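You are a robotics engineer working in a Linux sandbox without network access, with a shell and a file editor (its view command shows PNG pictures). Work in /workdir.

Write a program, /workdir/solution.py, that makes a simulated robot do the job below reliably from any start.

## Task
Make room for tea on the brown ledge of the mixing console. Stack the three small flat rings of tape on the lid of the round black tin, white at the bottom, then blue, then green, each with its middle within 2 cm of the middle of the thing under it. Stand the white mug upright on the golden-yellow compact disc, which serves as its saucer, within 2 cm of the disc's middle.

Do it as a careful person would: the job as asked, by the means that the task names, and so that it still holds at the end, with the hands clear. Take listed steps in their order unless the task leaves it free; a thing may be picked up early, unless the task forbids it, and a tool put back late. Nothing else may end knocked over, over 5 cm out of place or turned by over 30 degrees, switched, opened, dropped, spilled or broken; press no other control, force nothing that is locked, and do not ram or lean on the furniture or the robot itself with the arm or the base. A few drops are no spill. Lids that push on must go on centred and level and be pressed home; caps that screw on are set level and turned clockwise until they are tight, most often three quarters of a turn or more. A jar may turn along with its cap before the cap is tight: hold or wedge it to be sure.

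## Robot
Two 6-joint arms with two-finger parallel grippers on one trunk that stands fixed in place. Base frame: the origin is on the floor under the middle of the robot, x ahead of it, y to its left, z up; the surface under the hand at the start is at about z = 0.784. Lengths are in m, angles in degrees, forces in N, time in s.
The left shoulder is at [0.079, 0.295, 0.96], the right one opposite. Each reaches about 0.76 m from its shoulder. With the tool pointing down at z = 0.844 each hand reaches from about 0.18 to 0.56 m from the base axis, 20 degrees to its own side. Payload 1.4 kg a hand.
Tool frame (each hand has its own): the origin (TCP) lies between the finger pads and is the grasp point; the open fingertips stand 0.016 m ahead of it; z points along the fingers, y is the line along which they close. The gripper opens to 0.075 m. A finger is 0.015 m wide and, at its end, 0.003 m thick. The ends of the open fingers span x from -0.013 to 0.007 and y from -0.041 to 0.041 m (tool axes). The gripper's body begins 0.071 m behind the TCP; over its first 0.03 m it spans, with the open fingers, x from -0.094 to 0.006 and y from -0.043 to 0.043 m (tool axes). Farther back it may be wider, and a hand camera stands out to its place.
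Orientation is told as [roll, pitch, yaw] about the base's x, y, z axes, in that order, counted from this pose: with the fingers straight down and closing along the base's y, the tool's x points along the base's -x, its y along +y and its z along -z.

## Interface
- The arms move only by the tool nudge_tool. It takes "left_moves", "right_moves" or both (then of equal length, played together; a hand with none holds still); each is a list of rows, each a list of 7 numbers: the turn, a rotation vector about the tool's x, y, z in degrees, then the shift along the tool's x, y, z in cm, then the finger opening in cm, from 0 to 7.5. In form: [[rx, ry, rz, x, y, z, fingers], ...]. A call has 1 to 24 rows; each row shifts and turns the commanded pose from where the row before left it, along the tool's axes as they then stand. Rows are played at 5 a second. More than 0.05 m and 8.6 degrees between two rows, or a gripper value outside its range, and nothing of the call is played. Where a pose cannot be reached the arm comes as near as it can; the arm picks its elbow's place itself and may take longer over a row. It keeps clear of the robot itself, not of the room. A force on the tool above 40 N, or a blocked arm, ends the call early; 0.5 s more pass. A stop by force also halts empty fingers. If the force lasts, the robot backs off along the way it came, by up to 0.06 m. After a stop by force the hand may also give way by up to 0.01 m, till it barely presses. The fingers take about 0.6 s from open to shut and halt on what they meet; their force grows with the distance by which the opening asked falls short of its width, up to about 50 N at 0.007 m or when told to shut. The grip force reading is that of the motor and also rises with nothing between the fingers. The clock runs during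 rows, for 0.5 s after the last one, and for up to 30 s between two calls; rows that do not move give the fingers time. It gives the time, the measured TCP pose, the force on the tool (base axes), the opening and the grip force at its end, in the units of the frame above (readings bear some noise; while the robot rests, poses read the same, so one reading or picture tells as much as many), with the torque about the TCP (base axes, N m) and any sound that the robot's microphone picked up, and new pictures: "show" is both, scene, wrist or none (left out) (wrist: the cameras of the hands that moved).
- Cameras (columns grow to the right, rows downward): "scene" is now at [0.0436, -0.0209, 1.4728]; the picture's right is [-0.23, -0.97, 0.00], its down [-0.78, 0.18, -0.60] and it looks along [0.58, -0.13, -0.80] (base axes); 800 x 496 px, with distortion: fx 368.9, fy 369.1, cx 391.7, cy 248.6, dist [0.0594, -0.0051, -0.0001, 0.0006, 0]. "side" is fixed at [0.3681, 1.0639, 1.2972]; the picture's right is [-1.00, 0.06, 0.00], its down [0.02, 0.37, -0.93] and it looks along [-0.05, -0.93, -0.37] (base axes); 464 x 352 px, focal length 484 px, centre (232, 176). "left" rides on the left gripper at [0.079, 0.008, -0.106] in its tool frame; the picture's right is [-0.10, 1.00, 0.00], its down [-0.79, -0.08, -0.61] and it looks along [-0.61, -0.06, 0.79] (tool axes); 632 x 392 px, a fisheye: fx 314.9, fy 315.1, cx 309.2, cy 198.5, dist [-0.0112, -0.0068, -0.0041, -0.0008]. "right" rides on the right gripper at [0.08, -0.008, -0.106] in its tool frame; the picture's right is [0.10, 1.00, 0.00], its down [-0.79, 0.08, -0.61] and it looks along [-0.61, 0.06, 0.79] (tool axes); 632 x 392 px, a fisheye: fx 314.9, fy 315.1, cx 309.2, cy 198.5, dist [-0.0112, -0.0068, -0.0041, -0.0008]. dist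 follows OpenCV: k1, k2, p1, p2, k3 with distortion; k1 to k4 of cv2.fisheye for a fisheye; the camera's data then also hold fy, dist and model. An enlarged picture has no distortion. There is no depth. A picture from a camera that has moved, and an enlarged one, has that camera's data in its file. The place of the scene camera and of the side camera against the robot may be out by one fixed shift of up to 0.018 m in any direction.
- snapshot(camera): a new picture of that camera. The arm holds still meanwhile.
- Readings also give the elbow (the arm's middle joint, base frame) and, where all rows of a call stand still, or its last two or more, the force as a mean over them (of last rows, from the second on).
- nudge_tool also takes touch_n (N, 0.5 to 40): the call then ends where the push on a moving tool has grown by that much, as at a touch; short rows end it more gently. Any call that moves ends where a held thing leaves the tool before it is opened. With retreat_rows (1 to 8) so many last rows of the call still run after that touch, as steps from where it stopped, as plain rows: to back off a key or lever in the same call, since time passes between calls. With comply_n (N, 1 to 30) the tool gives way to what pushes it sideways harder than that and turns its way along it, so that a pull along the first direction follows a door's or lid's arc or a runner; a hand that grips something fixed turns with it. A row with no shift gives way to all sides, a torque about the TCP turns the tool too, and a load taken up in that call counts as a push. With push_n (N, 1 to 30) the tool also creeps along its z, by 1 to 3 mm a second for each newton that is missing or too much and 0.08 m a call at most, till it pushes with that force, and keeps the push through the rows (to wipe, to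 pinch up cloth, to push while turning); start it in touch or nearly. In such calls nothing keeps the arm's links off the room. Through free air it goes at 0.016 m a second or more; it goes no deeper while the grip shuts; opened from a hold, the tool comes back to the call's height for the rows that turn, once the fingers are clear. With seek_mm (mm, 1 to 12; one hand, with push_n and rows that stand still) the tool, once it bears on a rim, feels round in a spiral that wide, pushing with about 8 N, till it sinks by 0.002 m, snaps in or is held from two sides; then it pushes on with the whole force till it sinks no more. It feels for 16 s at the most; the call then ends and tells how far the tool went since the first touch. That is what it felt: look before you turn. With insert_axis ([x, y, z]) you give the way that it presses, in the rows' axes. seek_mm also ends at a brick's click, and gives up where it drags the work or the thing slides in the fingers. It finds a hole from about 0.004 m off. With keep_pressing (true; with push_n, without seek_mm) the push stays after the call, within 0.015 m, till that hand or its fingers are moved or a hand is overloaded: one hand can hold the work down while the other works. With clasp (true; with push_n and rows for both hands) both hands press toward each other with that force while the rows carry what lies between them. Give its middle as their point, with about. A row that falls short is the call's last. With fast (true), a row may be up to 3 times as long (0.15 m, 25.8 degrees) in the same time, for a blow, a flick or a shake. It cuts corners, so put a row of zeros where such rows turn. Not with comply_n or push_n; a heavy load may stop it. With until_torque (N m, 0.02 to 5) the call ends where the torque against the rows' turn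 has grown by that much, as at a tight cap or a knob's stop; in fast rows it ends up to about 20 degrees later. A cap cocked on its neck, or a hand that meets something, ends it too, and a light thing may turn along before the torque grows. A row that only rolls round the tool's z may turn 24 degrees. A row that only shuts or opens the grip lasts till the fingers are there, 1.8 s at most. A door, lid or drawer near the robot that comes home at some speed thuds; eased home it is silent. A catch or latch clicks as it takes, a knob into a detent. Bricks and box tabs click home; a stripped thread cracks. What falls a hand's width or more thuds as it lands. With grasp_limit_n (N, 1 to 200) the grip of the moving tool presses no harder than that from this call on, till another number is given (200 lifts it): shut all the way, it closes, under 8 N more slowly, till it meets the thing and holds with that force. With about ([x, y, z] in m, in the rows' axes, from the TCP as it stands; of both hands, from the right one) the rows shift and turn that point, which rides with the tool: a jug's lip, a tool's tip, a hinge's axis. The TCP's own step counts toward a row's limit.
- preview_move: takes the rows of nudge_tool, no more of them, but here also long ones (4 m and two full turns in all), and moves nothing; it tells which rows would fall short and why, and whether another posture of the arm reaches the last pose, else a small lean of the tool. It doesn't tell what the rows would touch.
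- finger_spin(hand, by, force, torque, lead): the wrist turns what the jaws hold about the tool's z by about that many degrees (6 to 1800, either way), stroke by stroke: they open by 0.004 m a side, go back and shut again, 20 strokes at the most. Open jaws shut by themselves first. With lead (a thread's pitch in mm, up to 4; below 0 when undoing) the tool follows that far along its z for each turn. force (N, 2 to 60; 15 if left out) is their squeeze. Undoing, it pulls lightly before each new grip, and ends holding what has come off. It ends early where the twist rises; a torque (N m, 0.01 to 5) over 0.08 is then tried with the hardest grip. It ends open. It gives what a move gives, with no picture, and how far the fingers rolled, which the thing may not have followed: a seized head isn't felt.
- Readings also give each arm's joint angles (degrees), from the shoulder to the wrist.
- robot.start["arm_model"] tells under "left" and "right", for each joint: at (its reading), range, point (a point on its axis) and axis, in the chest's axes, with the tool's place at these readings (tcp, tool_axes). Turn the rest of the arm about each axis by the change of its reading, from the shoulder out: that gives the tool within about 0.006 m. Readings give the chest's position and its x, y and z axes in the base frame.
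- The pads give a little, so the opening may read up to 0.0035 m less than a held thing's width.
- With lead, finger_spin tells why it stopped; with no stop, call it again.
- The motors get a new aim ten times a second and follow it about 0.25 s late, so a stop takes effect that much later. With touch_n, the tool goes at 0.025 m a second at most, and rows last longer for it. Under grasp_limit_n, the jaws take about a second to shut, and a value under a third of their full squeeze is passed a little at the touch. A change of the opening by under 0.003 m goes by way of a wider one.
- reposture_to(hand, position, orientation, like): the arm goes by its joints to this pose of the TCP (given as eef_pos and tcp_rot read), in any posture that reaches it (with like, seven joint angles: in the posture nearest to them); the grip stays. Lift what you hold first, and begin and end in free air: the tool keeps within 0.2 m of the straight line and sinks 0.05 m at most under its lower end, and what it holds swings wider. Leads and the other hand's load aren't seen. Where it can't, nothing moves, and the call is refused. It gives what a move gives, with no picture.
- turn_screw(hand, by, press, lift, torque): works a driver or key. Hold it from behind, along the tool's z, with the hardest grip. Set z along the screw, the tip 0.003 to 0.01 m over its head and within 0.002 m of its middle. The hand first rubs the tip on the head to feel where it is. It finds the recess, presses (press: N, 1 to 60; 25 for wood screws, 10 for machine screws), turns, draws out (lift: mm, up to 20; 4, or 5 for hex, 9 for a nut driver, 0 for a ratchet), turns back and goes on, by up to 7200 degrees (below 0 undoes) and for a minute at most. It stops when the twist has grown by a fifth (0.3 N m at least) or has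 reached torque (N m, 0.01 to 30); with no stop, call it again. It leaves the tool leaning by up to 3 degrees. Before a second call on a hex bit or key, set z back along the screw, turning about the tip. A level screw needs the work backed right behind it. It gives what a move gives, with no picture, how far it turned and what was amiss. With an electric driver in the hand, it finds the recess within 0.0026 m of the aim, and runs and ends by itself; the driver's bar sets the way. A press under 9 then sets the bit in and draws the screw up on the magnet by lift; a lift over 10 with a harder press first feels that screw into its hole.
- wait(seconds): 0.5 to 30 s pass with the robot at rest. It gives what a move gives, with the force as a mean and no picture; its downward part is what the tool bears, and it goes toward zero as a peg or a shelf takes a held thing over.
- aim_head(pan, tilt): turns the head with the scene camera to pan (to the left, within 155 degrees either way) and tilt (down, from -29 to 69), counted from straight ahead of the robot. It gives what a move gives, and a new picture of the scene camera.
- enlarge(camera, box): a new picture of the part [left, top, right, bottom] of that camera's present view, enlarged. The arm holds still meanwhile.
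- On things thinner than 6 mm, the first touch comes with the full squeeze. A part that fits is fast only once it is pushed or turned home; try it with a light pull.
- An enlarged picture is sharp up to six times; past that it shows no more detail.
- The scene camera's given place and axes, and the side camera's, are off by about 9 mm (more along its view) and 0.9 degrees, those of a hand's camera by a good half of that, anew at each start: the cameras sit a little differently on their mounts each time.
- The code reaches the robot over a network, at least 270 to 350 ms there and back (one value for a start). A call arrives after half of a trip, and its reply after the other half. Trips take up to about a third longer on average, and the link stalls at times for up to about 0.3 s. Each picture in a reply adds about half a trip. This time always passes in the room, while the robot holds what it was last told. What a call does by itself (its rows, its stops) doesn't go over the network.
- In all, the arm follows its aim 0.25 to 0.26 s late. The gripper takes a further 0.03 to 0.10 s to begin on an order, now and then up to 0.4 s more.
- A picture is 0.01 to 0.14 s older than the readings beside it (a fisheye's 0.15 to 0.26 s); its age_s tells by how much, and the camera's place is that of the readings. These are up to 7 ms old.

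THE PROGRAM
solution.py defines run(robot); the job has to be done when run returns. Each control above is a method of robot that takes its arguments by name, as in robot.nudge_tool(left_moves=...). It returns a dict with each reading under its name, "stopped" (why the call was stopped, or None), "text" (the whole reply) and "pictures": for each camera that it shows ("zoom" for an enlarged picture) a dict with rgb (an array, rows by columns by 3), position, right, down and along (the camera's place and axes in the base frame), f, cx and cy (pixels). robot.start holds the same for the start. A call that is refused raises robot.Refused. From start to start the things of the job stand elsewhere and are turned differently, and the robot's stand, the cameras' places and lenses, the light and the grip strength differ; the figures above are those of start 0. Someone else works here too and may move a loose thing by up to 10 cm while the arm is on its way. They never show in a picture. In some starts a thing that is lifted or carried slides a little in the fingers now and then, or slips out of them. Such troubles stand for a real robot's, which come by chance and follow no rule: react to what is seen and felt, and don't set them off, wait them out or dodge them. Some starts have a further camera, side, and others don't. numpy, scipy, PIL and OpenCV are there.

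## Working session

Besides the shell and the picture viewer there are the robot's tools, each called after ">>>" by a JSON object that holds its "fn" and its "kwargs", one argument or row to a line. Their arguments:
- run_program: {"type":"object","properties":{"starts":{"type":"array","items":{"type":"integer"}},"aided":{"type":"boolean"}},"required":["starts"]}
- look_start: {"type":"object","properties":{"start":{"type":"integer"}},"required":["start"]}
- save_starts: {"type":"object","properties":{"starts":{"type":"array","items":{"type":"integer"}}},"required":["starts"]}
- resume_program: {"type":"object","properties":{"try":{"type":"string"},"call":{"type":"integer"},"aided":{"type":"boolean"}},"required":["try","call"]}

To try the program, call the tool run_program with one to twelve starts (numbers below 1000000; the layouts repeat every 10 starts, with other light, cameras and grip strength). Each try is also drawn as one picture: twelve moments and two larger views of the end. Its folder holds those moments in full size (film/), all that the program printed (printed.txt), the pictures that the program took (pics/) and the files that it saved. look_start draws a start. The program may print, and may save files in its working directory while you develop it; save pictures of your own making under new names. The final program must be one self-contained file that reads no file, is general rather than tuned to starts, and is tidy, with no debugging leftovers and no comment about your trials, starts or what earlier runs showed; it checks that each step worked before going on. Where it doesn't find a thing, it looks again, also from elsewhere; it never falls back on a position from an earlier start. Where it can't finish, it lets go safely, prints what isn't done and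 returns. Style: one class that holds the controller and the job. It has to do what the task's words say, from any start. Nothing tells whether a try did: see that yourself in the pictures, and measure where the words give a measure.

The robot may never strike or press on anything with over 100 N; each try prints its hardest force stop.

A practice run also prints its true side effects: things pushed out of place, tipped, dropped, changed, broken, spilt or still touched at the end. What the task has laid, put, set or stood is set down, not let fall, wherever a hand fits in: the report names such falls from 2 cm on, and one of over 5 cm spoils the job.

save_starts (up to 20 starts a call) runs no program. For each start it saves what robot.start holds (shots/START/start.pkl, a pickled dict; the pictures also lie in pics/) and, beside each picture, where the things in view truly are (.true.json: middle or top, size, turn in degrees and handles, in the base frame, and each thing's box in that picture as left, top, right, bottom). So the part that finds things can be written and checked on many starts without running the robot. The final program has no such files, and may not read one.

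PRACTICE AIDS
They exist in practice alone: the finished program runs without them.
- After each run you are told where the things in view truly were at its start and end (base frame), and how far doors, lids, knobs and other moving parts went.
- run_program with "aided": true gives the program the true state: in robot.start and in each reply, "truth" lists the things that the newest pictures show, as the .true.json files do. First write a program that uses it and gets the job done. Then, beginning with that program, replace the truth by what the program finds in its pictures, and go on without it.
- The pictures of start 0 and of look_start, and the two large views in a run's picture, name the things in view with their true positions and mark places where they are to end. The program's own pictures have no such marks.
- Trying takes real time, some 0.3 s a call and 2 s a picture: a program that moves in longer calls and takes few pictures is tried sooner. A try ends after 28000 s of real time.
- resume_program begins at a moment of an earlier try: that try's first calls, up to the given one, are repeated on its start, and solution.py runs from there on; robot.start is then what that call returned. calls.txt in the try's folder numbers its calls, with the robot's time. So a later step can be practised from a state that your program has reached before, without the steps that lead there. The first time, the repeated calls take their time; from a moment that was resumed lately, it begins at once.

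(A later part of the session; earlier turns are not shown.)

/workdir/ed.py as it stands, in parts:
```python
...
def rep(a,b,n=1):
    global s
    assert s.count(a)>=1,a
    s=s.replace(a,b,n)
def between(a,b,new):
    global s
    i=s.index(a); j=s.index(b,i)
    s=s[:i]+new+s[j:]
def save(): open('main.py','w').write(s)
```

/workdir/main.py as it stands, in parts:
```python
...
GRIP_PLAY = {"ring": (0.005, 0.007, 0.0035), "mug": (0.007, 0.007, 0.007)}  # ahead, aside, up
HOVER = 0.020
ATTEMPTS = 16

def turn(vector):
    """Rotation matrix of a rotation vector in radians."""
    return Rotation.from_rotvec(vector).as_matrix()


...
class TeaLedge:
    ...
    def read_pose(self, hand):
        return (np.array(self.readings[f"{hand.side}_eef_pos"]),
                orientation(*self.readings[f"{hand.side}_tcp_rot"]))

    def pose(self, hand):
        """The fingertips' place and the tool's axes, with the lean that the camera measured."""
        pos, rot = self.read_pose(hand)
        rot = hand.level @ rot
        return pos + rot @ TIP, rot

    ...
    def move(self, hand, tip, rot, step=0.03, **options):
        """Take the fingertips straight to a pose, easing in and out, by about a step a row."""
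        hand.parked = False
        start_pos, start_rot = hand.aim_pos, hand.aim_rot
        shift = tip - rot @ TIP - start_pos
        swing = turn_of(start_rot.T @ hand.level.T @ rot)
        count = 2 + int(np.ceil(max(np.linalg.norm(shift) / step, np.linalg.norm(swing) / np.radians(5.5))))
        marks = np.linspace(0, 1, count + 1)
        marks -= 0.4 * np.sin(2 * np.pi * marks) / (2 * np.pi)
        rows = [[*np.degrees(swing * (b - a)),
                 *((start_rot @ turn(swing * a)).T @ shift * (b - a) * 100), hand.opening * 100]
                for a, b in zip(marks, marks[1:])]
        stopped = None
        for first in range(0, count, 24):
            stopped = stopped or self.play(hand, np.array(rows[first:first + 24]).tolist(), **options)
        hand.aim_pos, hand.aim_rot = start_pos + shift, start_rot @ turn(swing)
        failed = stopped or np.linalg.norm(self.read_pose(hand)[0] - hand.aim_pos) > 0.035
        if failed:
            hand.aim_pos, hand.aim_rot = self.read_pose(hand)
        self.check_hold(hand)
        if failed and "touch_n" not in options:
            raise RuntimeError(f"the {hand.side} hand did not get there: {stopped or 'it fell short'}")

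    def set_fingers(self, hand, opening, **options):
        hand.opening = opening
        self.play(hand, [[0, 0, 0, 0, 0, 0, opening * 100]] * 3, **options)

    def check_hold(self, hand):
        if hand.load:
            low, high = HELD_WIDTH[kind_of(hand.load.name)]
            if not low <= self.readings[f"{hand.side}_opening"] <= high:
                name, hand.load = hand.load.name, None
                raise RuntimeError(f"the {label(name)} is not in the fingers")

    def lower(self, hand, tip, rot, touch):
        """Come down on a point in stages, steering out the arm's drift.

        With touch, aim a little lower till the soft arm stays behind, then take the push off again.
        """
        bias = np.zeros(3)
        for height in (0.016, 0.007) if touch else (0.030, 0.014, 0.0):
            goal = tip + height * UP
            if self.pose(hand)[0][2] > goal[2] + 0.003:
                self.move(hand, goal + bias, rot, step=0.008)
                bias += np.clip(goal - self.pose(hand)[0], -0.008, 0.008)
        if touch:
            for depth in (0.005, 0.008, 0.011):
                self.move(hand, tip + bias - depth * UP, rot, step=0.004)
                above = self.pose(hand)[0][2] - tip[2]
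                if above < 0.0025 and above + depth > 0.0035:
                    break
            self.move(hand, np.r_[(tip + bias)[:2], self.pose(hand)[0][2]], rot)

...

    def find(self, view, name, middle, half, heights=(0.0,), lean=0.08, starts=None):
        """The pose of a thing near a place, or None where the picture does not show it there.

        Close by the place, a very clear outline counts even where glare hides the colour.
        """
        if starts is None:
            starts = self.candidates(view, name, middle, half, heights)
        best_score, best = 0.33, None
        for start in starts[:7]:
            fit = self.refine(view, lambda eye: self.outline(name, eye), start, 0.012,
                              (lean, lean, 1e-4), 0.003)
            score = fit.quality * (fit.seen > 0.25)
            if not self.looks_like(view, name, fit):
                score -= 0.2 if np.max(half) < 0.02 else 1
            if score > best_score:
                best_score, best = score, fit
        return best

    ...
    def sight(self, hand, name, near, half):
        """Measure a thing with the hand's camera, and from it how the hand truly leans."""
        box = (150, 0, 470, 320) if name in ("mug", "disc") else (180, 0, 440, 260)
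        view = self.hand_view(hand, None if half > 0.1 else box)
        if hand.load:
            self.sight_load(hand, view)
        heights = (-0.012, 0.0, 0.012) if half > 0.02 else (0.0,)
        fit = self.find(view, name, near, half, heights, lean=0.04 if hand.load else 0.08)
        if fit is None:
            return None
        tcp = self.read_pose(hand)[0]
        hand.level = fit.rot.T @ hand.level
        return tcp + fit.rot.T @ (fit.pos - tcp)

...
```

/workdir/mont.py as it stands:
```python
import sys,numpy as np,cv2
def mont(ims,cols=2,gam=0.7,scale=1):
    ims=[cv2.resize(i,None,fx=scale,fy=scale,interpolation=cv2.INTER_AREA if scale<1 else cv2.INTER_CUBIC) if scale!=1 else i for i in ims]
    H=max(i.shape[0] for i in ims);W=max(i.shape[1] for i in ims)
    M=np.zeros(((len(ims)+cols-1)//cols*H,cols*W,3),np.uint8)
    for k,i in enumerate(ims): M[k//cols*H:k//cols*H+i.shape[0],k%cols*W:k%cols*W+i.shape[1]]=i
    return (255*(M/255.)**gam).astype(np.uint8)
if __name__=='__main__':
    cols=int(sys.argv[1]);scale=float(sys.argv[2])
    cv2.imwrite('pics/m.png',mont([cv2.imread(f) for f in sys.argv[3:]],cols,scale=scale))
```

```bash
cd /workdir && sed -n 660,1000p main.py; cat dev.py ed.py
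```

```text
            sections = [np.array([(x, side * (opening / 2 + y), z) for x in np.linspace(front, 0.0058, 5)
                                  for y in (0, thick)]) for z, front, thick in FINGER_SECTIONS]
            parts += [np.vstack(pair) for pair in zip(sections, sections[1:])]
        for low, high in HAND_BOXES:
            axes = [np.linspace(a, b, count) for a, b, count in zip(low, high, (5, 4, 2))]
            parts.append(np.stack(np.meshgrid(*axes), -1).reshape(-1, 3))
        return parts

    def obstacles(self, without):
        """Upright rounded boxes: middle, half sizes, rounding, bearing, bottom, top."""
        yaw = bearing(self.ledge.rot[:, 0])
        boxes = [(self.ledge.pos + self.ledge.rot @ [x, y, 0], (dx, dy), 0, yaw + angle,
                  LEDGE_Z + bottom, LEDGE_Z + top) for x, y, dx, dy, angle, bottom, top in FURNITURE]
        for name, pos in self.places.items():
            if name not in (*without, "disc", "spot"):
                boxes.append((pos, (0, 0), RADIUS[name], 0, 0, pos[2] + HEIGHT[name]))
        if "mug" not in without:
            boxes.append((self.places["mug"] + 0.055 * heading(self.handle), (0.016, 0), 0.007,
                          self.handle, LEDGE_Z + 0.02, LEDGE_Z + 0.085))
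        return boxes

    @staticmethod
    def gaps(points, obstacles):
        """How near a cloud of points comes to each obstacle."""
        gaps = []
        for middle, half, rounding, yaw, bottom, top in obstacles:
            outside = np.abs((points - middle) @ np.array([heading(yaw), heading(yaw + 90)]).T) - half
            across = np.hypot(*np.maximum(outside, 0).T) + np.minimum(outside.max(1), 0) - rounding
            outside = np.c_[across, np.maximum(bottom - points[:, 2], points[:, 2] - top)]
            gaps.append((np.hypot(*np.maximum(outside, 0).T) + np.minimum(outside.max(1), 0)).min())
        return np.array(gaps)

    @staticmethod
    def reach_margin(hand, tip, rot):
        """How far the arm is from full stretch at a pose; below zero where a joint forbids it."""
        wrist = tip + rot @ (WRIST - TIP) - SHOULDER[hand.side]
        outward = heading(bearing(wrist))
        pitch = np.arctan2(rot[2, 2], rot[:, 2] @ outward)
        run = wrist @ outward - 0.02 - WRIST_LINK * np.cos(pitch)
        lift = wrist[2] - WRIST_LINK * np.sin(pitch)
        span = np.hypot(run, lift)
        bend = np.arccos(np.clip((FOREARM ** 2 + span ** 2 - UPPER_ARM ** 2) / (2 * FOREARM * span), -1, 1))
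        if np.degrees(np.arctan2(lift, run) - bend - pitch) > 98:
            return -1.0
        return UPPER_ARM + FOREARM - span

    @staticmethod
    def grip_offset(name, yaw, tilt, side):
        """From a thing's foot to the fingertips that hold it."""
        if name in RINGS:
            return -0.003 * heading(yaw)
        return (side * (RADIUS["mug"] - MUG_WALL / 2) * heading(yaw + 90)
                - (0.016 - 0.00055 * tilt) * heading(yaw) + (HEIGHT["mug"] - PINCH_DEPTH) * UP)

    @staticmethod
    def outlook(name, foot, yaw):
        """From where the fingertips' camera first looks at a thing, above everything on the ledge."""
        return np.r_[foot[:2], LEDGE_Z + (0.15 if name == "mug" else 0.13)] - 0.075 * heading(yaw)

    def stance(self, hand, name, foot, tilt, side, obstacles, picking):
        """The cost of holding a thing at a place with a given tilt, and the best yaw for it."""
        cloud = np.vstack(self.hand_parts((OPEN if picking else RELEASE)[kind_of(name)])) - TIP
        natural = bearing(foot - SHOULDER[hand.side])
        best = (np.inf, natural)
        for yaw in natural + np.arange(-60, 61, 10):
            rot = orientation(0, -tilt, yaw)
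            tip = foot + self.grip_offset(name, yaw, tilt, side)
            above, outlook = tip + 0.04 * UP, self.outlook(name, foot, yaw)
            tips = (tip, above, (above + outlook) / 2, outlook)
            margin = min(self.reach_margin(hand, place + hand.shift, rot) for place in tips)
            if margin < 0.008:
                continue
            gaps = self.gaps(np.vstack([place + cloud @ rot.T for place in tips]), obstacles)
            cost = ((np.maximum(0.02 - gaps, 0) / 0.007) ** 2).sum() + 100 * (gaps.min() < -0.002)
            cost += (max(0.035 - margin, 0) / 0.015) ** 2 + ((yaw - natural) / 30) ** 2
            if name == "mug" and picking:
                cost += 100 * (heading(self.handle) @ heading(yaw + 90 * side) > 0.3)
            best = min(best, (cost, yaw))
        return best

    def plan(self, name, base, hands=None):
        """The hand, tilt, side and yaw for taking a thing to its base, or None where no hand can."""
        goal = self.seat(name, base, self.places[base])
        on_tin = ["tin", *self.stack] if name in self.stack else []
        here, there = self.obstacles([name, *on_tin]), self.obstacles([name, *self.under(base)])
        options = []
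        for hand in hands or self.hands.values():
            for tilt in (20, 25, 30, 35, 40):
                for side in (1, -1) if name == "mug" else (0,):
                    cost, yaw = self.stance(hand, name, self.places[name], tilt, side, here, True)
                    cost += self.stance(hand, name, goal, tilt, side, there, False)[0] + ((tilt - 24) / 7) ** 2
                    options.append(SimpleNamespace(cost=cost, hand=hand, tilt=tilt, side=side, yaw=yaw))
        best = min(options, key=lambda option: option.cost)
        return best if best.cost < 100 else None

    def free_spot(self, name, near):
        """The place on the ledge nearest to a point where a thing has room round it."""
        grid = np.stack(np.meshgrid(np.arange(-0.05, 0.051, 0.02), np.arange(-0.22, 0.221, 0.02), [0.0]), -1)
        spots = self.ledge.pos + grid.reshape(-1, 3) @ self.ledge.rot.T
        room = np.min([np.hypot(*(spots - pos)[:, :2].T) - RADIUS[other] - RADIUS[name]
                       for other, pos in self.places.items() if other not in (name, "spot")], 0)
        return spots[(np.hypot(*(spots - near)[:, :2].T) + 10 * np.maximum(0.035 - room, 0)).argmin()]

    def route(self, hand, tip, rot):
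        """Waypoints to above a pose: the lowest and then shortest way that hand and load clear."""
        start, start_rot = self.pose(hand)
        load = hand.load
        cloud = np.vstack([np.vstack(self.hand_parts(self.readings[f"{hand.side}_opening"])) - TIP,
                           load.foot + body(load.name) @ start_rot])
        swing = turn_of(rot @ start_rot.T)
        obstacles = self.obstacles([load.name])
        options = []
        for detour in (0.0, 0.05, 0.10):
            corners = np.array([start, (start + tip) / 2 - [detour, 0, 0], tip]) * [1, 1, 0]
            way = polyline(corners, (8, 8))[0] - hand.shift
            sweep = np.vstack([point + cloud @ (turn(swing * share) @ start_rot).T
                               for point, share in zip(way, np.linspace(0, 1, len(way)))])
            for lift in np.arange(0, 0.101, 0.01):
                height = (tip[2] + lift) * UP
                cost = lift + 0.2 * detour + 30 * max(0.008 - self.gaps(sweep + height, obstacles).min(), 0)
                poses = [(corners[1] + height, turn(swing / 2) @ start_rot), (corners[2] + height, rot)]
                options.append((cost, poses if detour else poses[1:]))
        return min(options, key=lambda option: option[0])[1]

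    # ----------------------------------------------------------------- the job

    def under(self, base):
        """The things that carry what is set on a base."""
        return [base, *self.stack] if base == "tin" else [base]

    def seat(self, name, base, pos):
        """Where a thing's foot belongs on its base: the tin, the disc or a free spot."""
        rings = [ring for ring in self.under(base)[1:] if ring != name]
        return pos + (HEIGHT.get(base, 0.0) + len(rings) * RING_H) * UP

    def locate(self, hand, name, near, half):
        pos = self.sight(hand, name, near, half)
        if pos is None:
            raise RuntimeError(f"the {label(name)} is no longer where it was")
        return pos

    def approach(self, name, base, grip):
        """Look at a thing from above, tie the survey to the hand's readings, and plan anew with that."""
        hand, place = grip.hand, self.places[name]
        if hand.side == "right":
            self.move(hand, *self.gate(hand, place))
        self.move(hand, self.outlook(name, place + hand.shift, grip.yaw), orientation(0, -grip.tilt, grip.yaw))
        before = hand.shift
        hand.shift = self.locate(hand, name, place + before, 0.07) - place
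        asked = name in self.doubted and flat_distance(self.doubted[name], place) < 0.01
        if not asked and not self.as_surveyed(hand, name):
            hand.shift, self.doubted[name] = before, place
            raise RuntimeError(f"things round the {label(name)} may have been moved")
        for other in self.hands.values():
            if other.mount is None:
                other.shift = hand.shift
        better = self.plan(name, base, [hand])
        if better is None:
            raise RuntimeError(f"the {label(name)} is beyond the {hand.side} hand")
        if abs(better.yaw - grip.yaw) > 15 or flat_distance(before, hand.shift) > 0.02:
            self.move(hand, self.outlook(name, place + hand.shift, better.yaw),
                      orientation(0, -better.tilt, better.yaw))
        return better

    def pick(self, name, grip):
        hand, kind = grip.hand, kind_of(name)
        rot = orientation(0, -grip.tilt, grip.yaw)
        offset = self.grip_offset(name, grip.yaw, grip.tilt, grip.side)
        hover = (PINCH_DEPTH + 0.02 if name == "mug" else 0.03) * UP
        foot = self.places[name] + hand.shift
        hand.opening = OPEN[kind]
        for _ in range(3):
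            self.move(hand, foot + offset + hover, rot, step=0.02)
            foot = self.locate(hand, name, foot, 0.016)
            self.lower(hand, foot + offset, rot, touch=name in RINGS)
            foot = self.locate(hand, name, foot, 0.016)
            miss = self.pose(hand)[0] - foot - offset
            if (np.abs([miss @ heading(grip.yaw), miss @ heading(grip.yaw + 90), miss[2]]) < GRIP_PLAY[kind]).all():
                break
        else:
            raise RuntimeError(f"the fingers do not get round the {label(name)}")
        hand.shift = foot - self.places[name]
        self.set_fingers(hand, 0.0, grasp_limit_n=GRIP_N[kind])
        tip, rot = self.pose(hand)
        hand.load = SimpleNamespace(name=name, foot=rot.T @ (foot - tip), axis=rot[2],
                                    handle=rot.T @ heading(self.handle), origin=self.places[name])
        try:
            self.check_hold(hand)
        except RuntimeError:
            self.set_fingers(hand, OPEN[kind])
            raise
        self.stack = [ring for ring in self.stack if ring != name]

    def setting_pose(self, hand, base, pos, rot):
        """The fingertips' pose near a given turn that stands the load upright on its base."""
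        load = hand.load
        swing = uprighting(rot @ load.axis)
        rot = turn(swing * min(1.0, np.radians(15) / (np.linalg.norm(swing) + 1e-9))) @ rot
        foot = self.seat(load.name, base, pos)
        if base == "disc":
            foot = foot - MUG_OFFSET * heading(bearing(rot @ load.handle))
        return foot - rot @ load.foot, rot

    def carry(self, base, grip):
        """Bring the load over its base as last seen. Gives the hand's turn there."""
        hand, name = grip.hand, grip.hand.load.name
        cost, yaw = self.stance(hand, name, self.seat(name, base, self.places[base]), grip.tilt, grip.side,
                                self.obstacles([name, *self.under(base)]), False)
        if cost >= 100:
            raise RuntimeError(f"the {hand.side} hand cannot set the {label(name)} on the {base}")
        rot = orientation(0, -grip.tilt, yaw)
        tip, upright = self.setting_pose(hand, base, self.places[base] + hand.shift, rot)
        poses = self.route(hand, tip + HOVER * UP, upright)
        self.rise(hand, poses[0][0][2])
        for pose in poses:
            self.move(hand, *pose, step=0.016)
        return rot

    def find_again(self, hand, base):
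        """Look round for a base that has been moved, from the hand and then from the head."""
        pos = self.sight(hand, base, self.places[base] + hand.shift, 0.12)
        if pos is not None:
            self.places[base] = np.r_[(pos - hand.shift)[:2], LEDGE_Z]
            return
        view = self.head_view(*self.head.aim)
        fit = self.find(view, base, self.places[base], 0.12, lean=0.03)
        if fit is None:
            raise RuntimeError(f"the {base} is no longer where it was")
        self.places[base] = self.at_height(view, fit.pos, LEDGE_Z)

    def bear_on(self, hand, base, rot):
        """Lower the load on a base under the hand. Tells whether it was seen to stand there."""
        pos = self.sight(hand, base, self.places[base] + hand.shift, 0.032)
        for _ in range(3):
            if pos is not None:
                tip, upright = self.setting_pose(hand, base, pos, rot)
                self.move(hand, tip + HOVER * UP, upright, step=0.01)
                pos = self.sight(hand, base, pos, 0.016)
            if pos is not None:
                self.lower(hand, *self.setting_pose(hand, base, pos, rot), touch=True)
                pos = self.sight(hand, base, pos, 0.016)
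            if pos is None:
                return False
            miss = self.pose(hand)[0] - self.setting_pose(hand, base, pos, self.pose(hand)[1])[0]
            if np.hypot(*miss[:2]) < 0.006 and miss[2] < 0.005:
                return True
        raise RuntimeError(f"the {label(hand.load.name)} does not come to rest on the {base}")

    def release(self, hand):
        name, hand.load = hand.load.name, None
        self.set_fingers(hand, RELEASE[kind_of(name)])

    def place(self, base, grip):
        hand, name = grip.hand, grip.hand.load.name
        for _ in range(3):
            rot = self.carry(base, grip)
            if base == "spot":
                self.lower(hand, *self.setting_pose(hand, base, self.places[base] + hand.shift, rot), touch=True)
            elif not self.bear_on(hand, base, rot):
                self.find_again(hand, base)
                continue
            self.release(hand)
            if base == "tin":
                self.stack.append(name)
            return
        raise RuntimeError(f"the {base} is not to be made out from the hand")

    def choose(self, name, base):
        """The thing, base and grip for a step; where no hand can do it, for one that prepares it."""
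        grip = None if base == "spot" else self.plan(name, base)
        if grip:
            return name, base, grip
        halfway = (self.places[name] + self.places.get(base, self.places[name])) / 2
        for thing, near in ((name, halfway), ("mug", self.places["disc"])):
            self.places["spot"] = self.free_spot(thing, near)
            grip = self.plan(thing, "spot")
            if grip and flat_distance(self.places[thing], self.places["spot"]) > 0.02:
                return thing, "spot", grip
        raise RuntimeError(f"no hand can get at the {label(name)}")

    def transfer(self, name, base, grip):
        grip = self.approach(name, base, grip)
        self.pick(name, grip)
        try:
            self.place(base, grip)
        except (RuntimeError, self.robot.Refused):
            self.put_aside(grip)
            raise

    def put_aside(self, grip):
        """Set down what the hand still holds, on the free ledge near where it was taken."""
        hand = grip.hand
        try:
            if hand.load:
                self.places["spot"] = self.free_spot(hand.load.name, hand.load.origin)
                self.place("spot", grip)
        finally:
            if hand.load:
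                tip, rot = self.pose(hand)
                floor = LEDGE_Z + hand.shift[2] - (rot @ hand.load.foot)[2]
                self.move(hand, np.r_[tip[:2], floor], rot, step=0.002, touch_n=10)
                self.release(hand)

    def next_step(self):
        """The thing to move next and its base, or None once the survey shows the job done."""
        for level, name in enumerate(self.stack):
            off_centre = name in self.places and flat_distance(self.places[name], self.places["tin"]) > RING_PLAY
            if name != RINGS[level] or off_centre:
                top = self.stack[-1]
                return top, "tin" if top == RINGS[level] == name else "spot"
        if len(self.stack) < len(RINGS):
            return RINGS[len(self.stack)], "tin"
        middle = self.places["mug"] + MUG_OFFSET * heading(self.handle)
        return ("mug", "disc") if flat_distance(middle, self.places["disc"]) > MUG_PLAY else None

    def run(self):
        undone = "the things were not all found"
        for attempts_left in range(ATTEMPTS, -1, -1):
            try:
                self.survey()
                step = self.next_step()
                if step is None:
                    print("Done: the rings are stacked on the tin and the mug stands on the disc.")
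                    return
                undone = "the mug does not stand on the disc"
                if step[0] in RINGS:
                    undone = f"the stack of rings is unfinished at the {label(step[0])}, and {undone}"
                if attempts_left:
                    self.transfer(*self.choose(*step))
            except (RuntimeError, self.robot.Refused) as trouble:
                print(f"Trouble: {trouble}.")
        print(f"Not done: {undone}.")


def run(robot):
    TeaLedge(robot).run()


# ======== development wrapper (not part of the final program) ========
import pickle, traceback, time
np.set_printoptions(precision=4, suppress=True, linewidth=200)
class _Log:
    def __init__(s, r): s.r=r; s.start=r.start; s.Refused=r.Refused; s.log=[('start',{},dict(r.start))]
    def __getattr__(s, k):
        def f(**a):
            o=getattr(s.r,k)(**a); s.log.append((k,a,dict(o))); return o
        return f
import builtins
_tf=open("trace.txt","w")
def print(*a):
    builtins.print(*a,file=_tf,flush=True)
    if not str(a[0]).lstrip().startswith("#"): builtins.print(*a)
def _trace(T, verbose=True):
    def wrap(n, fmt):
        f=getattr(T,n)
        def g(self,*a,**k):
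            t=time.process_time()
            try: r=f(self,*a,**k)
            except RuntimeError as e:
                print('   #%d %s raised %s'%(len(self.robot.log)-1,n,e)); raise
            m=fmt(self,r,*a,**k)
            if m: print('#%d t%.0f %s %s (%.1fs)'%(len(self.robot.log)-1,self.readings['clock'],n,m,time.process_time()-t))
            return r
        setattr(T,n,g)
    mm=lambda v:np.round(np.asarray(v)*1000,1)
    def truth(self):
        for k,a,o in self.robot.log[::-1]:
            if o.get('truth'): return o['truth']
    def st(self,h):
        R=self.readings; s=h.side
        return 'tip %s F %s op %.4f %.0fN'%(mm(self.pose(h)[0]),R[s+'_ft_force'],R[s+'_opening'],R[s+'_grasp_force'])
    wrap('survey',lambda s,r:'%s stack %s handle %s ledge %s %.0f'%({k:mm(v).round().astype(int).tolist() for k,v in s.places.items()},s.stack,s.handle,mm(s.ledge.pos),bearing(s.ledge.rot[:,0])))
    wrap('as_surveyed',lambda s,r,*a:str(r))
    wrap('plan',lambda s,r,n,*g:'%s %s'%(n,r and 'cost %.1f %s tilt %d yaw %.0f side %d'%(r.cost,r.hand.side,r.tilt,r.yaw,r.side)))
    wrap('find_mount',lambda s,r,*a:'%s %s'%(mm(r[0]),np.degrees(turn_of(r[1])).round(1)))
    def fs(s,r,h,n,near,*a,**k):
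        if r is None: return '%s NONE'%n
        tip,rot=s.pose(h); f=heading(bearing(-rot[:,0])); d=r-tip; F=s._fit
        return '%s moved %s rel(f,l,z) %s level %s q %.2f seen %.2f'%(n,mm(r-near),mm([d@f,d@np.cross(UP,f),d[2]]),np.degrees(turn_of(h.level))[:2].round(1),F.quality,F.seen)
    def ff(s,r,*a,**k):
        s._last=r
        if r is not None: s._fit=r
    wrap('find',ff); wrap('sight',fs)
    def fl(s,r,h,v):
        tip,rot=s.pose(h); f=heading(bearing(-rot[:,0])); d=rot@h.load.foot; a=np.degrees(rot@h.load.axis); F=s._last
        return '     load (f,l,z) %s lean(f,l) %.1f %.1f %s'%(mm([d@f,d@np.cross(UP,f),d[2]]),a@f,a@np.cross(UP,f),F and 'q %.2f seen %.2f'%(F.quality,F.seen))
    wrap('sight_load',fl)
    wrap('route',lambda s,r,*a:str([mm(p).round().tolist() for p,_ in r]))
    wrap('lower',lambda s,r,h,tip,*a,**k:'err %s %s'%(mm(s.pose(h)[0]-tip),st(s,h)))
    wrap('set_fingers',lambda s,r,h,*a,**k:st(s,h))
    wrap('rise',lambda s,r,h,*a,**k:st(s,h))
    wrap('play',lambda s,r,h,*a,**k:r and 'changed by as much' not in r and 'STOP '+r)
_trace(TeaLedge)
def run(robot):
    r=_Log(robot)
    try: TeaLedge(r).run()
    finally: pickle.dump(r.log,open('log.pkl','wb'))
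s=open('main.py').read()
def rep(a,b,n=1):
    global s
    assert s.count(a)>=1,a
    s=s.replace(a,b,n)
def between(a,b,new):
    global s
    i=s.index(a); j=s.index(b,i)
    s=s[:i]+new+s[j:]
def save(): open('main.py','w').write(s)
```

```bash
cd /workdir && cp main.py main_v3.py && cat > /tmp/e1.py <<'EOF'
from ed import *
rep('HOVER = 0.020\n','HOVER = 0.026\nMAX_LAG = 0.021  # how far below the soft arm its aim may lie, which bounds its push\n')
between('        hand.aim_pos, hand.aim_rot = start_pos + shift, start_rot @ turn(swing)\n','    def set_fingers','''        got = self.read_pose(hand)[0] - start_pos
        share = np.clip(got @ shift / (shift @ shift + 1e-9), 0, 1) if stopped else 1.0
        hand.aim_pos, hand.aim_rot = start_pos + share * shift, start_rot @ turn(share * swing)
        self.check_hold(hand)
        if "touch_n" not in options and (stopped or np.linalg.norm(got - shift) > 0.04):
            raise RuntimeError(f"the {hand.side} hand did not get there: {stopped or 'it fell short'}")

''')
rep('''                bias += np.clip(goal - self.pose(hand)[0], -0.008, 0.008)
''','''                bias += np.clip(goal - self.pose(hand)[0], -0.008, 0.008)
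                bias[2] = max(bias[2], -0.014)
''')
rep('''                if above < 0.0025 and above + depth > 0.0035:
''','''                if (above < 0.0025 and above + depth > 0.0035) or above + depth - bias[2] > MAX_LAG:
''')
rep('''    def find(self, view, name, middle, half, heights=(0.0,), lean=0.08, starts=None):
        """The pose of a thing near a place, or None where the picture does not show it there.

        Close by the place, a very clear outline counts even where glare hides the colour.
''','''    def find(self, view, name, middle, half, heights=(0.0,), lean=0.08, lift=0.012, starts=None):
        """The pose of a thing near a place, or None where the picture does not show it there.

        Lean and lift tell how far it may be from upright and from the heights tried.
        Close by the place, a very clear outline counts even where glare hides the colour.
''')
rep('''start, 0.012,
                              (lean, lean, 1e-4), 0.003)
            score = fit.quality * (fit.seen > 0.25)
''','''start, (0.012, 0.012, lift),
                              (lean, lean, 1e-4), 0.003)
            score = fit.quality * (fit.seen > (0.15 if lift < 0.002 else 0.25))
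''')
rep('''        heights = (-0.012, 0.0, 0.012) if half > 0.02 else (0.0,)
        fit = self.find(view, name, near, half, heights, lean=0.04 if hand.load else 0.08)
''','''        if hand.load and name == "disc":  # mostly hidden, but known to lie level with the mug's old place
            fit = self.find(view, name, near, half, lean=0.003, lift=0.0005)
        else:
            heights = (-0.012, 0.0, 0.012) if half > 0.02 else (0.0,)
            fit = self.find(view, name, near, half, heights, lean=0.04 if hand.load else 0.08)
''')
save()
EOF
PYTHONPATH=. python /tmp/e1.py && cat replay.py dbg.py ov.py | head -120; ls runs runs/007
```

```text
"""replay.py run start [last]: feed the logged replies to the present main.py + dev.py"""
import sys,builtins,numpy as np
from cam import load
class Stop(BaseException): pass
class Fake:
    class Refused(Exception): pass
    def __init__(s,L,last): s.L=L; s.start=L[0][2]; s.i=0; s.last=last
    def __getattr__(s,k):
        def f(**a):
            s.i+=1
            if s.i>min(s.last,len(s.L)-1): raise Stop('end')
            if s.L[s.i][0]!=k: raise Stop('diverged at %d: %s vs %s'%(s.i,k,s.L[s.i][0]))
            return s.L[s.i][2]
        return f
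def setup(run,start,last=9999):
    G={}
    exec(open('main.py').read()+open('dev.py').read().replace('open("trace.txt","w")','__import__("sys").stdout').replace('if not str(a[0])','if 0 and not str(a[0])'),G)
    r=G['_Log'](Fake(load(run,start),last)); return G,G['TeaLedge'](r)
def go(T):
    try: T.run()
    except Stop as e: print(e)
if __name__=='__main__':
    G,T=setup(int(sys.argv[1]),sys.argv[2],int(sys.argv[3]) if len(sys.argv)>3 else 9999); go(T)
"""dbg.py run start idx: details of the fits made on picture idx"""
import sys,numpy as np,io,contextlib
from replay import *
run,start,idx=int(sys.argv[1]),sys.argv[2],int(sys.argv[3])
G,T=setup(run,start,idx); C=G['TeaLedge']
G['print']=lambda *a:None
oref=C.refine; ofind=C.find
def find(s,view,name,*a,**k):
    s._n=name; return ofind(s,view,name,*a,**k)
def ref(s,view,*a,**k):
    f=oref(s,view,*a,**k)
    if s.robot.r.i==idx and hasattr(s,'_n'):
        own,bes=s.colours(view,s._n,f)
        if len(own) and len(bes): print(s._n,(a[1]*1000).round(),(f.pos*1000).round(),'q %.2f seen %.2f'%(f.quality,f.seen),np.degrees(G['turn_of'](f.rot))[:2].round(1),s.looks_like(view,s._n,f),'sp %.2f'%np.ptp(np.percentile(own.max(1),(15,85))),np.median(own,0).round(2),np.median(bes,0).round(2))
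    return f
C.refine=ref;C.find=find
go(T)
"""ov.py run start cols scale idx...: draw the accepted fits on the pictures"""
import sys,numpy as np,cv2
from replay import *
from mont import mont
run,start,cols,scale=int(sys.argv[1]),sys.argv[2],int(sys.argv[3]),float(sys.argv[4]); idx=list(map(int,sys.argv[5:]))
G,T=setup(run,start,max(idx)); C=G['TeaLedge']; G['print']=lambda *a:None
ofind=C.find; ims={}
def find(s,view,name,*a,**k):
    f=ofind(s,view,name,*a,**k); i=s.robot.r.i
    if i in idx:
        if i not in ims:
            im=np.clip(np.exp(view.image)-15,0,255).astype(np.uint8)[...,::-1].copy(); ims[i]=im
            cv2.drawContours(im,cv2.findContours(1-view.free,cv2.RETR_LIST,cv2.CHAIN_APPROX_SIMPLE)[0],-1,(255,0,255),1)
            cv2.putText(im,str(i),(5,25),0,0.9,(0,255,255),2)
        if f:
            P=s.outline(name,f.rot.T@(view.pos-f.pos),72)[0]@f.rot.T+f.pos
            for u in s.project(view,P): cv2.circle(ims[i],(int(round(u[0]*8)),int(round(u[1]*8))),10,(0,0,255) if name!='disc' else (0,255,0),-1,cv2.LINE_AA,3)
    return f
C.find=find
go(T)
cv2.imwrite('pics/m.png',mont([ims[i] for i in idx if i in ims],cols,gam=0.8,scale=scale))
runs:
002_start0
003_start10
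004_start0
005_start0
005_start1
006_start1
006_start2
006_start3
006_start4
006_start5
006_start6
006_start7
006_start8
006_start9
007_start10
007_start11
007_start14
007_start15
007_start16
007_start17
007_start18
007_start19
007_start2
007_start3ls: cannot access 'runs/007': No such file or directory
```

```bash
cd /workdir && (for s in 2 3 10 11 14; do echo "== $s"; python replay.py 7 $s 2>&1 | grep -E "sight disc|diverged|Trouble|Done" ; done > /tmp/a.txt &  for s in 15 16 17 18 19; do echo "== $s"; python replay.py 7 $s 2>&1 | grep -E "sight disc|diverged|Trouble|Done"; done > /tmp/b.txt; wait); cat /tmp/a.txt /tmp/b.txt | cut -c1-170; echo OLD; for s in 2 3 10 11 14 15 16 17 18 19; do echo "== $s"; grep -E "sight disc" runs/007_start$s/trace.txt | cut -c1-170; done
```

```text
== 2
Trouble: the white ring is no longer where it was.
#108 t222 sight disc moved [ 9.5 -5.5 -0.1] rel(f,l,z) [ 14.9 -53.5 -78.4] level [-2.1  3.6] q 0.55 seen 0.48 (0.4s)
#110 t225 sight disc moved [-1.5 -0.9  0. ] rel(f,l,z) [  3.3 -43.8 -78.3] level [-2.   3.6] q 0.49 seen 0.52 (0.3s)
#114 t231 sight disc moved [-0.3  1.5 -0. ] rel(f,l,z) [ -6.8 -38.9 -67.8] level [-2.   3.6] q 0.54 seen 0.43 (0.3s)
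Done: the rings are stacked on the tin and the mug stands on the disc.
== 3
Trouble: the white ring is no longer where it was.
#107 t223 sight disc moved [-2.1 -1.  -0. ] rel(f,l,z) [  8.1 -52.  -72.9] level [0.3 1.1] q 0.59 seen 0.45 (0.3s)
#109 t225 sight disc moved [-1.  -0.1 -0.1] rel(f,l,z) [  2.2 -47.2 -81.7] level [0.3 1.1] q 0.53 seen 0.38 (0.4s)
#113 t231 sight disc moved [ 0.3 -1.6 -0. ] rel(f,l,z) [ -9.7 -47.8 -71.1] level [0.3 1.1] q 0.52 seen 0.27 (0.4s)
Trouble: the mug is not in the fingers.
Done: the rings are stacked on the tin and the mug stands on the disc.
== 10
#100 t197 sight disc moved [ 7.  -4.8 -0. ] rel(f,l,z) [ 10.  -52.1 -80. ] level [-3.4  3.3] q 0.67 seen 0.30 (0.4s)
#102 t200 sight disc moved [ 1.6 -0.4 -0.1] rel(f,l,z) [  2.8 -44.7 -80.8] level [-3.4  3.3] q 0.51 seen 0.37 (0.4s)
diverged at 105: enlarge vs nudge_tool
== 11
Trouble: things round the white ring may have been moved.
#105 t224 sight disc moved [-5.3  0.3 -0.1] rel(f,l,z) [  4.3 -50.6 -78.5] level [ 2.6 -0.1] q 0.58 seen 0.42 (0.3s)
#107 t227 sight disc moved [-0.8  0.6 -0.1] rel(f,l,z) [  7.8 -46.9 -82.3] level [ 2.6 -0.1] q 0.62 seen 0.50 (0.4s)
#111 t233 sight disc moved [ 0.5 -0.5 -0.1] rel(f,l,z) [ -2.9 -45.7 -70. ] level [ 2.6 -0.1] q 0.61 seen 0.32 (0.3s)
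Done: the rings are stacked on the tin and the mug stands on the disc.
== 14
Trouble: the mug is no longer where it was.
Trouble: things round the mug may have been moved.
#118 t251 sight disc moved [ 13.1 -17.6   0. ] rel(f,l,z) [ 13.1 -64.8 -80.5] level [-4.8  3.7] q 0.40 seen 0.30 (0.5s)
#120 t254 sight disc moved [-0.9 -1.9 -0.1] rel(f,l,z) [  7.6 -48.  -85.7] level [-4.8  3.7] q 0.54 seen 0.50 (0.2s)
#124 t260 sight disc moved [-2.2 -0.9  0.1] rel(f,l,z) [ -9.9 -46.  -69.4] level [-4.8  3.7] q 0.49 seen 0.43 (0.3s)
Done: the rings are stacked on the tin and the mug stands on the disc.
== 15
#101 t205 sight disc moved [-0.9 -6.6  0.1] rel(f,l,z) [  9.2 -53.9 -82.8] level [-1.6  6.7] q 0.59 seen 0.48 (0.3s)
#103 t207 sight disc moved [-0.8 -0.1  0. ] rel(f,l,z) [  3.5 -49.2 -87.1] level [-1.6  6.7] q 0.53 seen 0.40 (0.4s)
#107 t213 sight disc moved [ 0.9  0.3 -0. ] rel(f,l,z) [ -8.3 -44.9 -75.6] level [-1.6  6.7] q 0.56 seen 0.35 (0.3s)
Trouble: the mug is not in the fingers.
Done: the rings are stacked on the tin and the mug stands on the disc.
== 16
Trouble: the blue ring is no longer where it was.
#108 t215 sight disc moved [-1.6  1.7 -0. ] rel(f,l,z) [  8.1 -45.7 -82.4] level [ 2.5 -1.5] q 0.57 seen 0.52 (0.5s)
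#110 t218 sight disc moved [-0.7  1.2 -0. ] rel(f,l,z) [  6.3 -42.2 -82.3] level [ 2.5 -1.5] q 0.55 seen 0.45 (0.3s)
#114 t223 sight disc moved [ 0.   0.2 -0. ] rel(f,l,z) [ -4.  -42.2 -70.7] level [ 2.5 -1.5] q 0.66 seen 0.27 (0.4s)
Done: the rings are stacked on the tin and the mug stands on the disc.
== 17
#97 t193 sight disc moved [ 4.6 -7.2  0.1] rel(f,l,z) [ 14.3 -55.9 -83.7] level [-3.8  0.9] q 0.56 seen 0.40 (0.3s)
#99 t196 sight disc moved [ 0.3 -0.   0.1] rel(f,l,z) [  4.5 -51.3 -79.8] level [-3.7  0.9] q 0.65 seen 0.42 (0.4s)
diverged at 102: enlarge vs nudge_tool
== 18
Trouble: the blue ring is no longer where it was.
#108 t210 sight disc moved [ 0.4  0.2 -0.2] rel(f,l,z) [  6.  -49.9 -78.3] level [-0.6 -1. ] q 0.64 seen 0.42 (0.3s)
#110 t213 sight disc moved [ 0.7 -0.6 -0. ] rel(f,l,z) [  7.  -47.7 -78.5] level [-0.6 -0.9] q 0.59 seen 0.45 (0.3s)
#113 t218 sight disc moved [-1.1  0.5 -0.1] rel(f,l,z) [ -0.9 -48.1 -69.1] level [-0.6 -1. ] q 0.70 seen 0.28 (0.3s)
Done: the rings are stacked on the tin and the mug stands on the disc.
== 19
#100 t203 sight disc moved [ 7.9 -6.9 -0. ] rel(f,l,z) [  7.1 -53.2 -73.6] level [-5.5  2.1] q 0.61 seen 0.48 (0.3s)
#102 t206 sight disc moved [ 0.2 -0.7 -0.2] rel(f,l,z) [  6.3 -46.2 -76.1] level [-5.5  2.1] q 0.59 seen 0.52 (0.4s)
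#105 t210 sight disc moved [-0.3 -0.  -0.2] rel(f,l,z) [ -1.9 -45.  -69. ] level [-5.5  2.1] q 0.60 seen 0.45 (0.3s)
Done: the rings are stacked on the tin and the mug stands on the disc.
OLD
== 2
#108 t222 sight disc moved [11.6 -4.8 -1.1] rel(f,l,z) [ 16.8 -53.4 -79.5] level [-1.5  2.4] q 0.64 seen 0.48 (0.5s)
#110 t225 sight disc moved [-0.4 -2.3 -0.3] rel(f,l,z) [  5.6 -45.1 -79.7] level [-2.2  2.1] q 0.65 seen 0.52 (0.3s)
#114 t231 sight disc moved [ 0.   3.7 -0.5] rel(f,l,z) [ -3.7 -38.4 -69.8] level [-1.   1.1] q 0.63 seen 0.43 (0.3s)
== 3
#107 t223 sight disc moved [ 0.7 -0.8 -0.6] rel(f,l,z) [ 10.2 -52.4 -73.6] level [ 0.8 -1.2] q 0.65 seen 0.43 (0.4s)
#109 t225 sight disc moved [-0.3  0.8 -1.4] rel(f,l,z) [  5.5 -47.  -83.7] level [ 1.1 -0.9] q 0.73 seen 0.38 (0.4s)
#113 t231 sight disc moved [ 1.5 -0.4 -0.6] rel(f,l,z) [ -5.  -46.8 -73.6] level [ 1.5 -1.3] q 0.63 seen 0.27 (0.4s)
== 10
#100 t197 sight disc moved [10.  -4.4 -1.4] rel(f,l,z) [ 12.5 -52.4 -81.5] level [-3.   1.7] q 0.78 seen 0.30 (0.6s)
#102 t200 sight disc moved [ 1.4 -1.1 -1.9] rel(f,l,z) [  5.1 -45.7 -84. ] level [-3.2  2.1] q 0.69 seen 0.35 (0.4s)
#106 t206 sight disc NONE (0.3s)
#107 t206 sight disc NONE (0.7s)
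#111 t212 sight disc moved [12.2 -1.3 -2.5] rel(f,l,z) [ 11.4 -48.7 -83.2] level [-1.9  0.7] q 0.64 seen 0.30 (0.6s)
#113 t214 sight disc moved [ 1.7 -1.2 -0.9] rel(f,l,z) [  5.  -46.2 -83.5] level [-1.7  0.2] q 0.63 seen 0.30 (0.4s)
#117 t220 sight disc NONE (0.3s)
#118 t220 sight disc NONE (0.7s)
#122 t226 sight disc moved [ 17.9  -2.9 -11.9] rel(f,l,z) [ 17.  -52.1 -91.9] level [-3.2  1. ] q 0.34 seen 0.48 (0.6s)
#124 t230 sight disc moved [-0.6 -2.7  0.6] rel(f,l,z) [  2.1 -46.6 -85.5] level [-3.3  1. ] q 0.55 seen 0.27 (0.4s)
#130 t238 sight disc moved [ 3.9  2.8 -3.5] rel(f,l,z) [ -7.6 -40.5 -84.9] level [-3.5  1.4] q 0.58 seen 0.27 (0.3s)
#132 t241 sight disc moved [-1.4  1.6  0.5] rel(f,l,z) [ -5.9 -39.1 -85.4] level [-3.2  2.1] q 0.55 seen 0.30 (0.3s)
#138 t250 sight disc moved [-1.5  2.3 -3.9] rel(f,l,z) [ -8.6 -39.3 -87.6] level [-3.3  3.8] q 0.55 seen 0.28 (0.4s)
#140 t252 sight disc moved [ 3.7  2.1 -1.2] rel(f,l,z) [ -3.1 -39.  -89.8] level [-2.8  3.6] q 0.55 seen 0.28 (0.3s)
#168 t313 sight disc moved [ 5.2 -5.1  2.4] rel(f,l,z) [ 18.  -56.7 -79.7] level [-4.1  2.1] q 0.64 seen 0.30 (0.8s)
#170 t316 sight disc moved [ 2.7  1.6 -2.8] rel(f,l,z) [ 19.2 -48.8 -84.3] level [-2.5  0.8] q 0.67 seen 0.48 (0.4s)
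#174 t322 sight disc moved [ 1.2  1.1 -3.3] rel(f,l,z) [  8.3 -47.  -72. ] level [-1.5  1.4] q 0.73 seen 0.38 (0.5s)
#176 t325 sight disc moved [-2.5  0.9  1.5] rel(f,l,z) [ 13.3 -46.1 -75.2] level [-2.5  2. ] q 0.66 seen 0.48 (0.6s)
#179 t330 sight disc moved [ 1.4 -1.1 -0.3] rel(f,l,z) [  8.7 -49.  -69.4] level [-2.9  2. ] q 0.71 seen 0.40 (0.5s)
#181 t332 sight disc moved [ 1.  -1.5  0.8] rel(f,l,z) [ 16.  -51.3 -76.1] level [-3.1  1.8] q 0.69 seen 0.47 (0.5s)
#184 t337 sight disc moved [-1.3  0.5  0.4] rel(f,l,z) [ 11.5 -48.8 -69.5] level [-2.6  1.1] q 0.81 seen 0.40 (0.5s)
#208 t391 sight disc moved [ 9.3 -0.9 -2.5] rel(f,l,z) [ 21.7 -53.  -87. ] level [-1.6  0.7] q 0.68 seen 0.47 (0.6s)
#210 t394 sight disc moved [-2.  -1.4  0.8] rel(f,l,z) [ 10.3 -48.4 -86.3] level [-2.   1.2] q 0.68 seen 0.50 (0.6s)
#214 t400 sight disc moved [ 1.5 -1.2 -1.8] rel(f,l,z) [  9.2 -47.7 -73.3] level [-2.8  1.6] q 0.66 seen 0.47 (0.5s)
#216 t402 sight disc moved [-1.1  0.4  1.4] rel(f,l,z) [ 15.2 -45.6 -82. ] level [-2.6  1.4] q 0.63 seen 0.50 (0.5s)
#220 t409 sight disc moved [ 1.1 -0.7 -1.2] rel(f,l,z) [  8.9 -47.3 -73.2] level [-2.8  1.7] q 0.70 seen 0.45 (0.5s)
#222 t411 sight disc moved [ 0.2 -0.1  1.2] rel(f,l,z) [ 12.8 -46.4 -82.3] level [-2.9  1.6] q 0.68 seen 0.50 (0.6s)
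#226 t418 sight disc moved [ 0.6 -0.2 -0.7] rel(f,l,z) [  3.1 -45.8 -73.9] level [-2.7  0.7] q 0.76 seen 0.32 (0.5s)
== 11
#105 t224 sight disc moved [-3.9  0.2 -0.6] rel(f,l,z) [  5.4 -50.9 -79.1] level [ 2.6 -0.9] q 0.66 seen 0.42 (0.5s)
#107 t227 sight disc moved [-0.4  0.4 -0.3] rel(f,l,z) [  9.2 -47.4 -83.1] level [ 2.4 -1.1] q 0.64 seen 0.50 (0.4s)
#111 t233 sight disc moved [ 1.4 -1.1 -0.3] rel(f,l,z) [ -1.1 -46.7 -71. ] level [ 1.9 -1.9] q 0.69 seen 0.32 (0.3s)
== 14
#118 t251 sight disc moved [  7.2 -15.6   5.1] rel(f,l,z) [  8.2 -61.9 -75.4] level [-4.9  5.4] q 0.61 seen 0.32 (0.6s)
#120 t254 sight disc moved [ 3.5 -0.8 -6. ] rel(f,l,z) [  7.4 -45.2 -86.7] level [-2.8  4.6] q 0.64 seen 0.50 (0.4s)
#124 t260 sight disc moved [-0.4  3.  -1.8] rel(f,l,z) [ -7.3 -40.1 -72.2] level [-1.9  5. ] q 0.57 seen 0.47 (0.4s)
== 15
#101 t205 sight disc moved [ 3.2 -5.5 -1. ] rel(f,l,z) [ 12.7 -53.6 -84. ] level [-1.  4.] q 0.66 seen 0.48 (0.4s)
#103 t207 sight disc moved [ 2.4 -1.5 -0.4] rel(f,l,z) [  9.3 -50.8 -88.7] level [-1.4  3.1] q 0.57 seen 0.42 (0.3s)
#107 t213 sight disc moved [-0.   2.8 -1.8] rel(f,l,z) [ -2.7 -44.1 -79. ] level [-0.2  2.6] q 0.67 seen 0.35 (0.3s)
== 16
#108 t215 sight disc moved [-0.   0.3 -0.4] rel(f,l,z) [  8.5 -47.4 -82.8] level [ 1.6 -2.2] q 0.68 seen 0.50 (0.6s)
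#110 t218 sight disc moved [ 0.3  0.9 -0.3] rel(f,l,z) [  7.3 -44.4 -82.9] level [ 1.4 -2.8] q 0.65 seen 0.45 (0.3s)
#114 t223 sight disc moved [-0.2  0.5  0.6] rel(f,l,z) [ -3.2 -43.9 -70.7] level [ 1.6 -3.3] q 0.71 seen 0.28 (0.4s)
== 17
#97 t193 sight disc moved [ 5.6 -4.3 -3.6] rel(f,l,z) [ 16.4 -53.5 -87.4] level [-2.  1.] q 0.62 seen 0.40 (0.4s)
#99 t196 sight disc moved [ 1.1  1.1 -0.8] rel(f,l,z) [  7.5 -48.1 -84.4] level [-1.3  0.7] q 0.66 seen 0.43 (0.3s)
#105 t204 sight disc moved [-1.4 -1.   2.4] rel(f,l,z) [ -9.9 -46.8 -72.3] level [-2.5  1.2] q 0.56 seen 0.30 (0.3s)
#107 t207 sight disc moved [-0.2 -1.3  2.4] rel(f,l,z) [  0.5 -48.7 -78.2] level [-3.1  0.5] q 0.59 seen 0.40 (0.3s)
#110 t211 sight disc moved [-0.1 -0.3 -0.6] rel(f,l,z) [ -1.3 -48.4 -71.6] level [-3.3  0.6] q 0.71 seen 0.33 (0.4s)
== 18
#108 t210 sight disc moved [ 0.4 -0.4 -0.4] rel(f,l,z) [  5.9 -50.4 -78.6] level [-0.9 -0.9] q 0.63 seen 0.42 (0.6s)
#110 t213 sight disc moved [-2.   1.9  0.1] rel(f,l,z) [  5.5 -45.3 -78.7] level [0.2 0. ] q 0.64 seen 0.45 (0.4s)
#113 t218 sight disc moved [ 1.7 -0.5 -1.3] rel(f,l,z) [ -0.1 -47.3 -70.5] level [-0.2 -0.5] q 0.68 seen 0.27 (0.5s)
== 19
#100 t203 sight disc moved [ 7.8 -6.2 -1. ] rel(f,l,z) [  7.4 -52.6 -74.7] level [-5.1  2.4] q 0.62 seen 0.48 (0.4s)
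#102 t206 sight disc moved [ 1.8 -1.  -1.3] rel(f,l,z) [  8.  -46.2 -78.2] level [-5.3  2.5] q 0.58 seen 0.50 (0.3s)
#105 t210 sight disc moved [-1.3  2.5 -1.5] rel(f,l,z) [ -0.2 -42.7 -72.4] level [-4.   2.7] q 0.63 seen 0.47 (0.3s)
```

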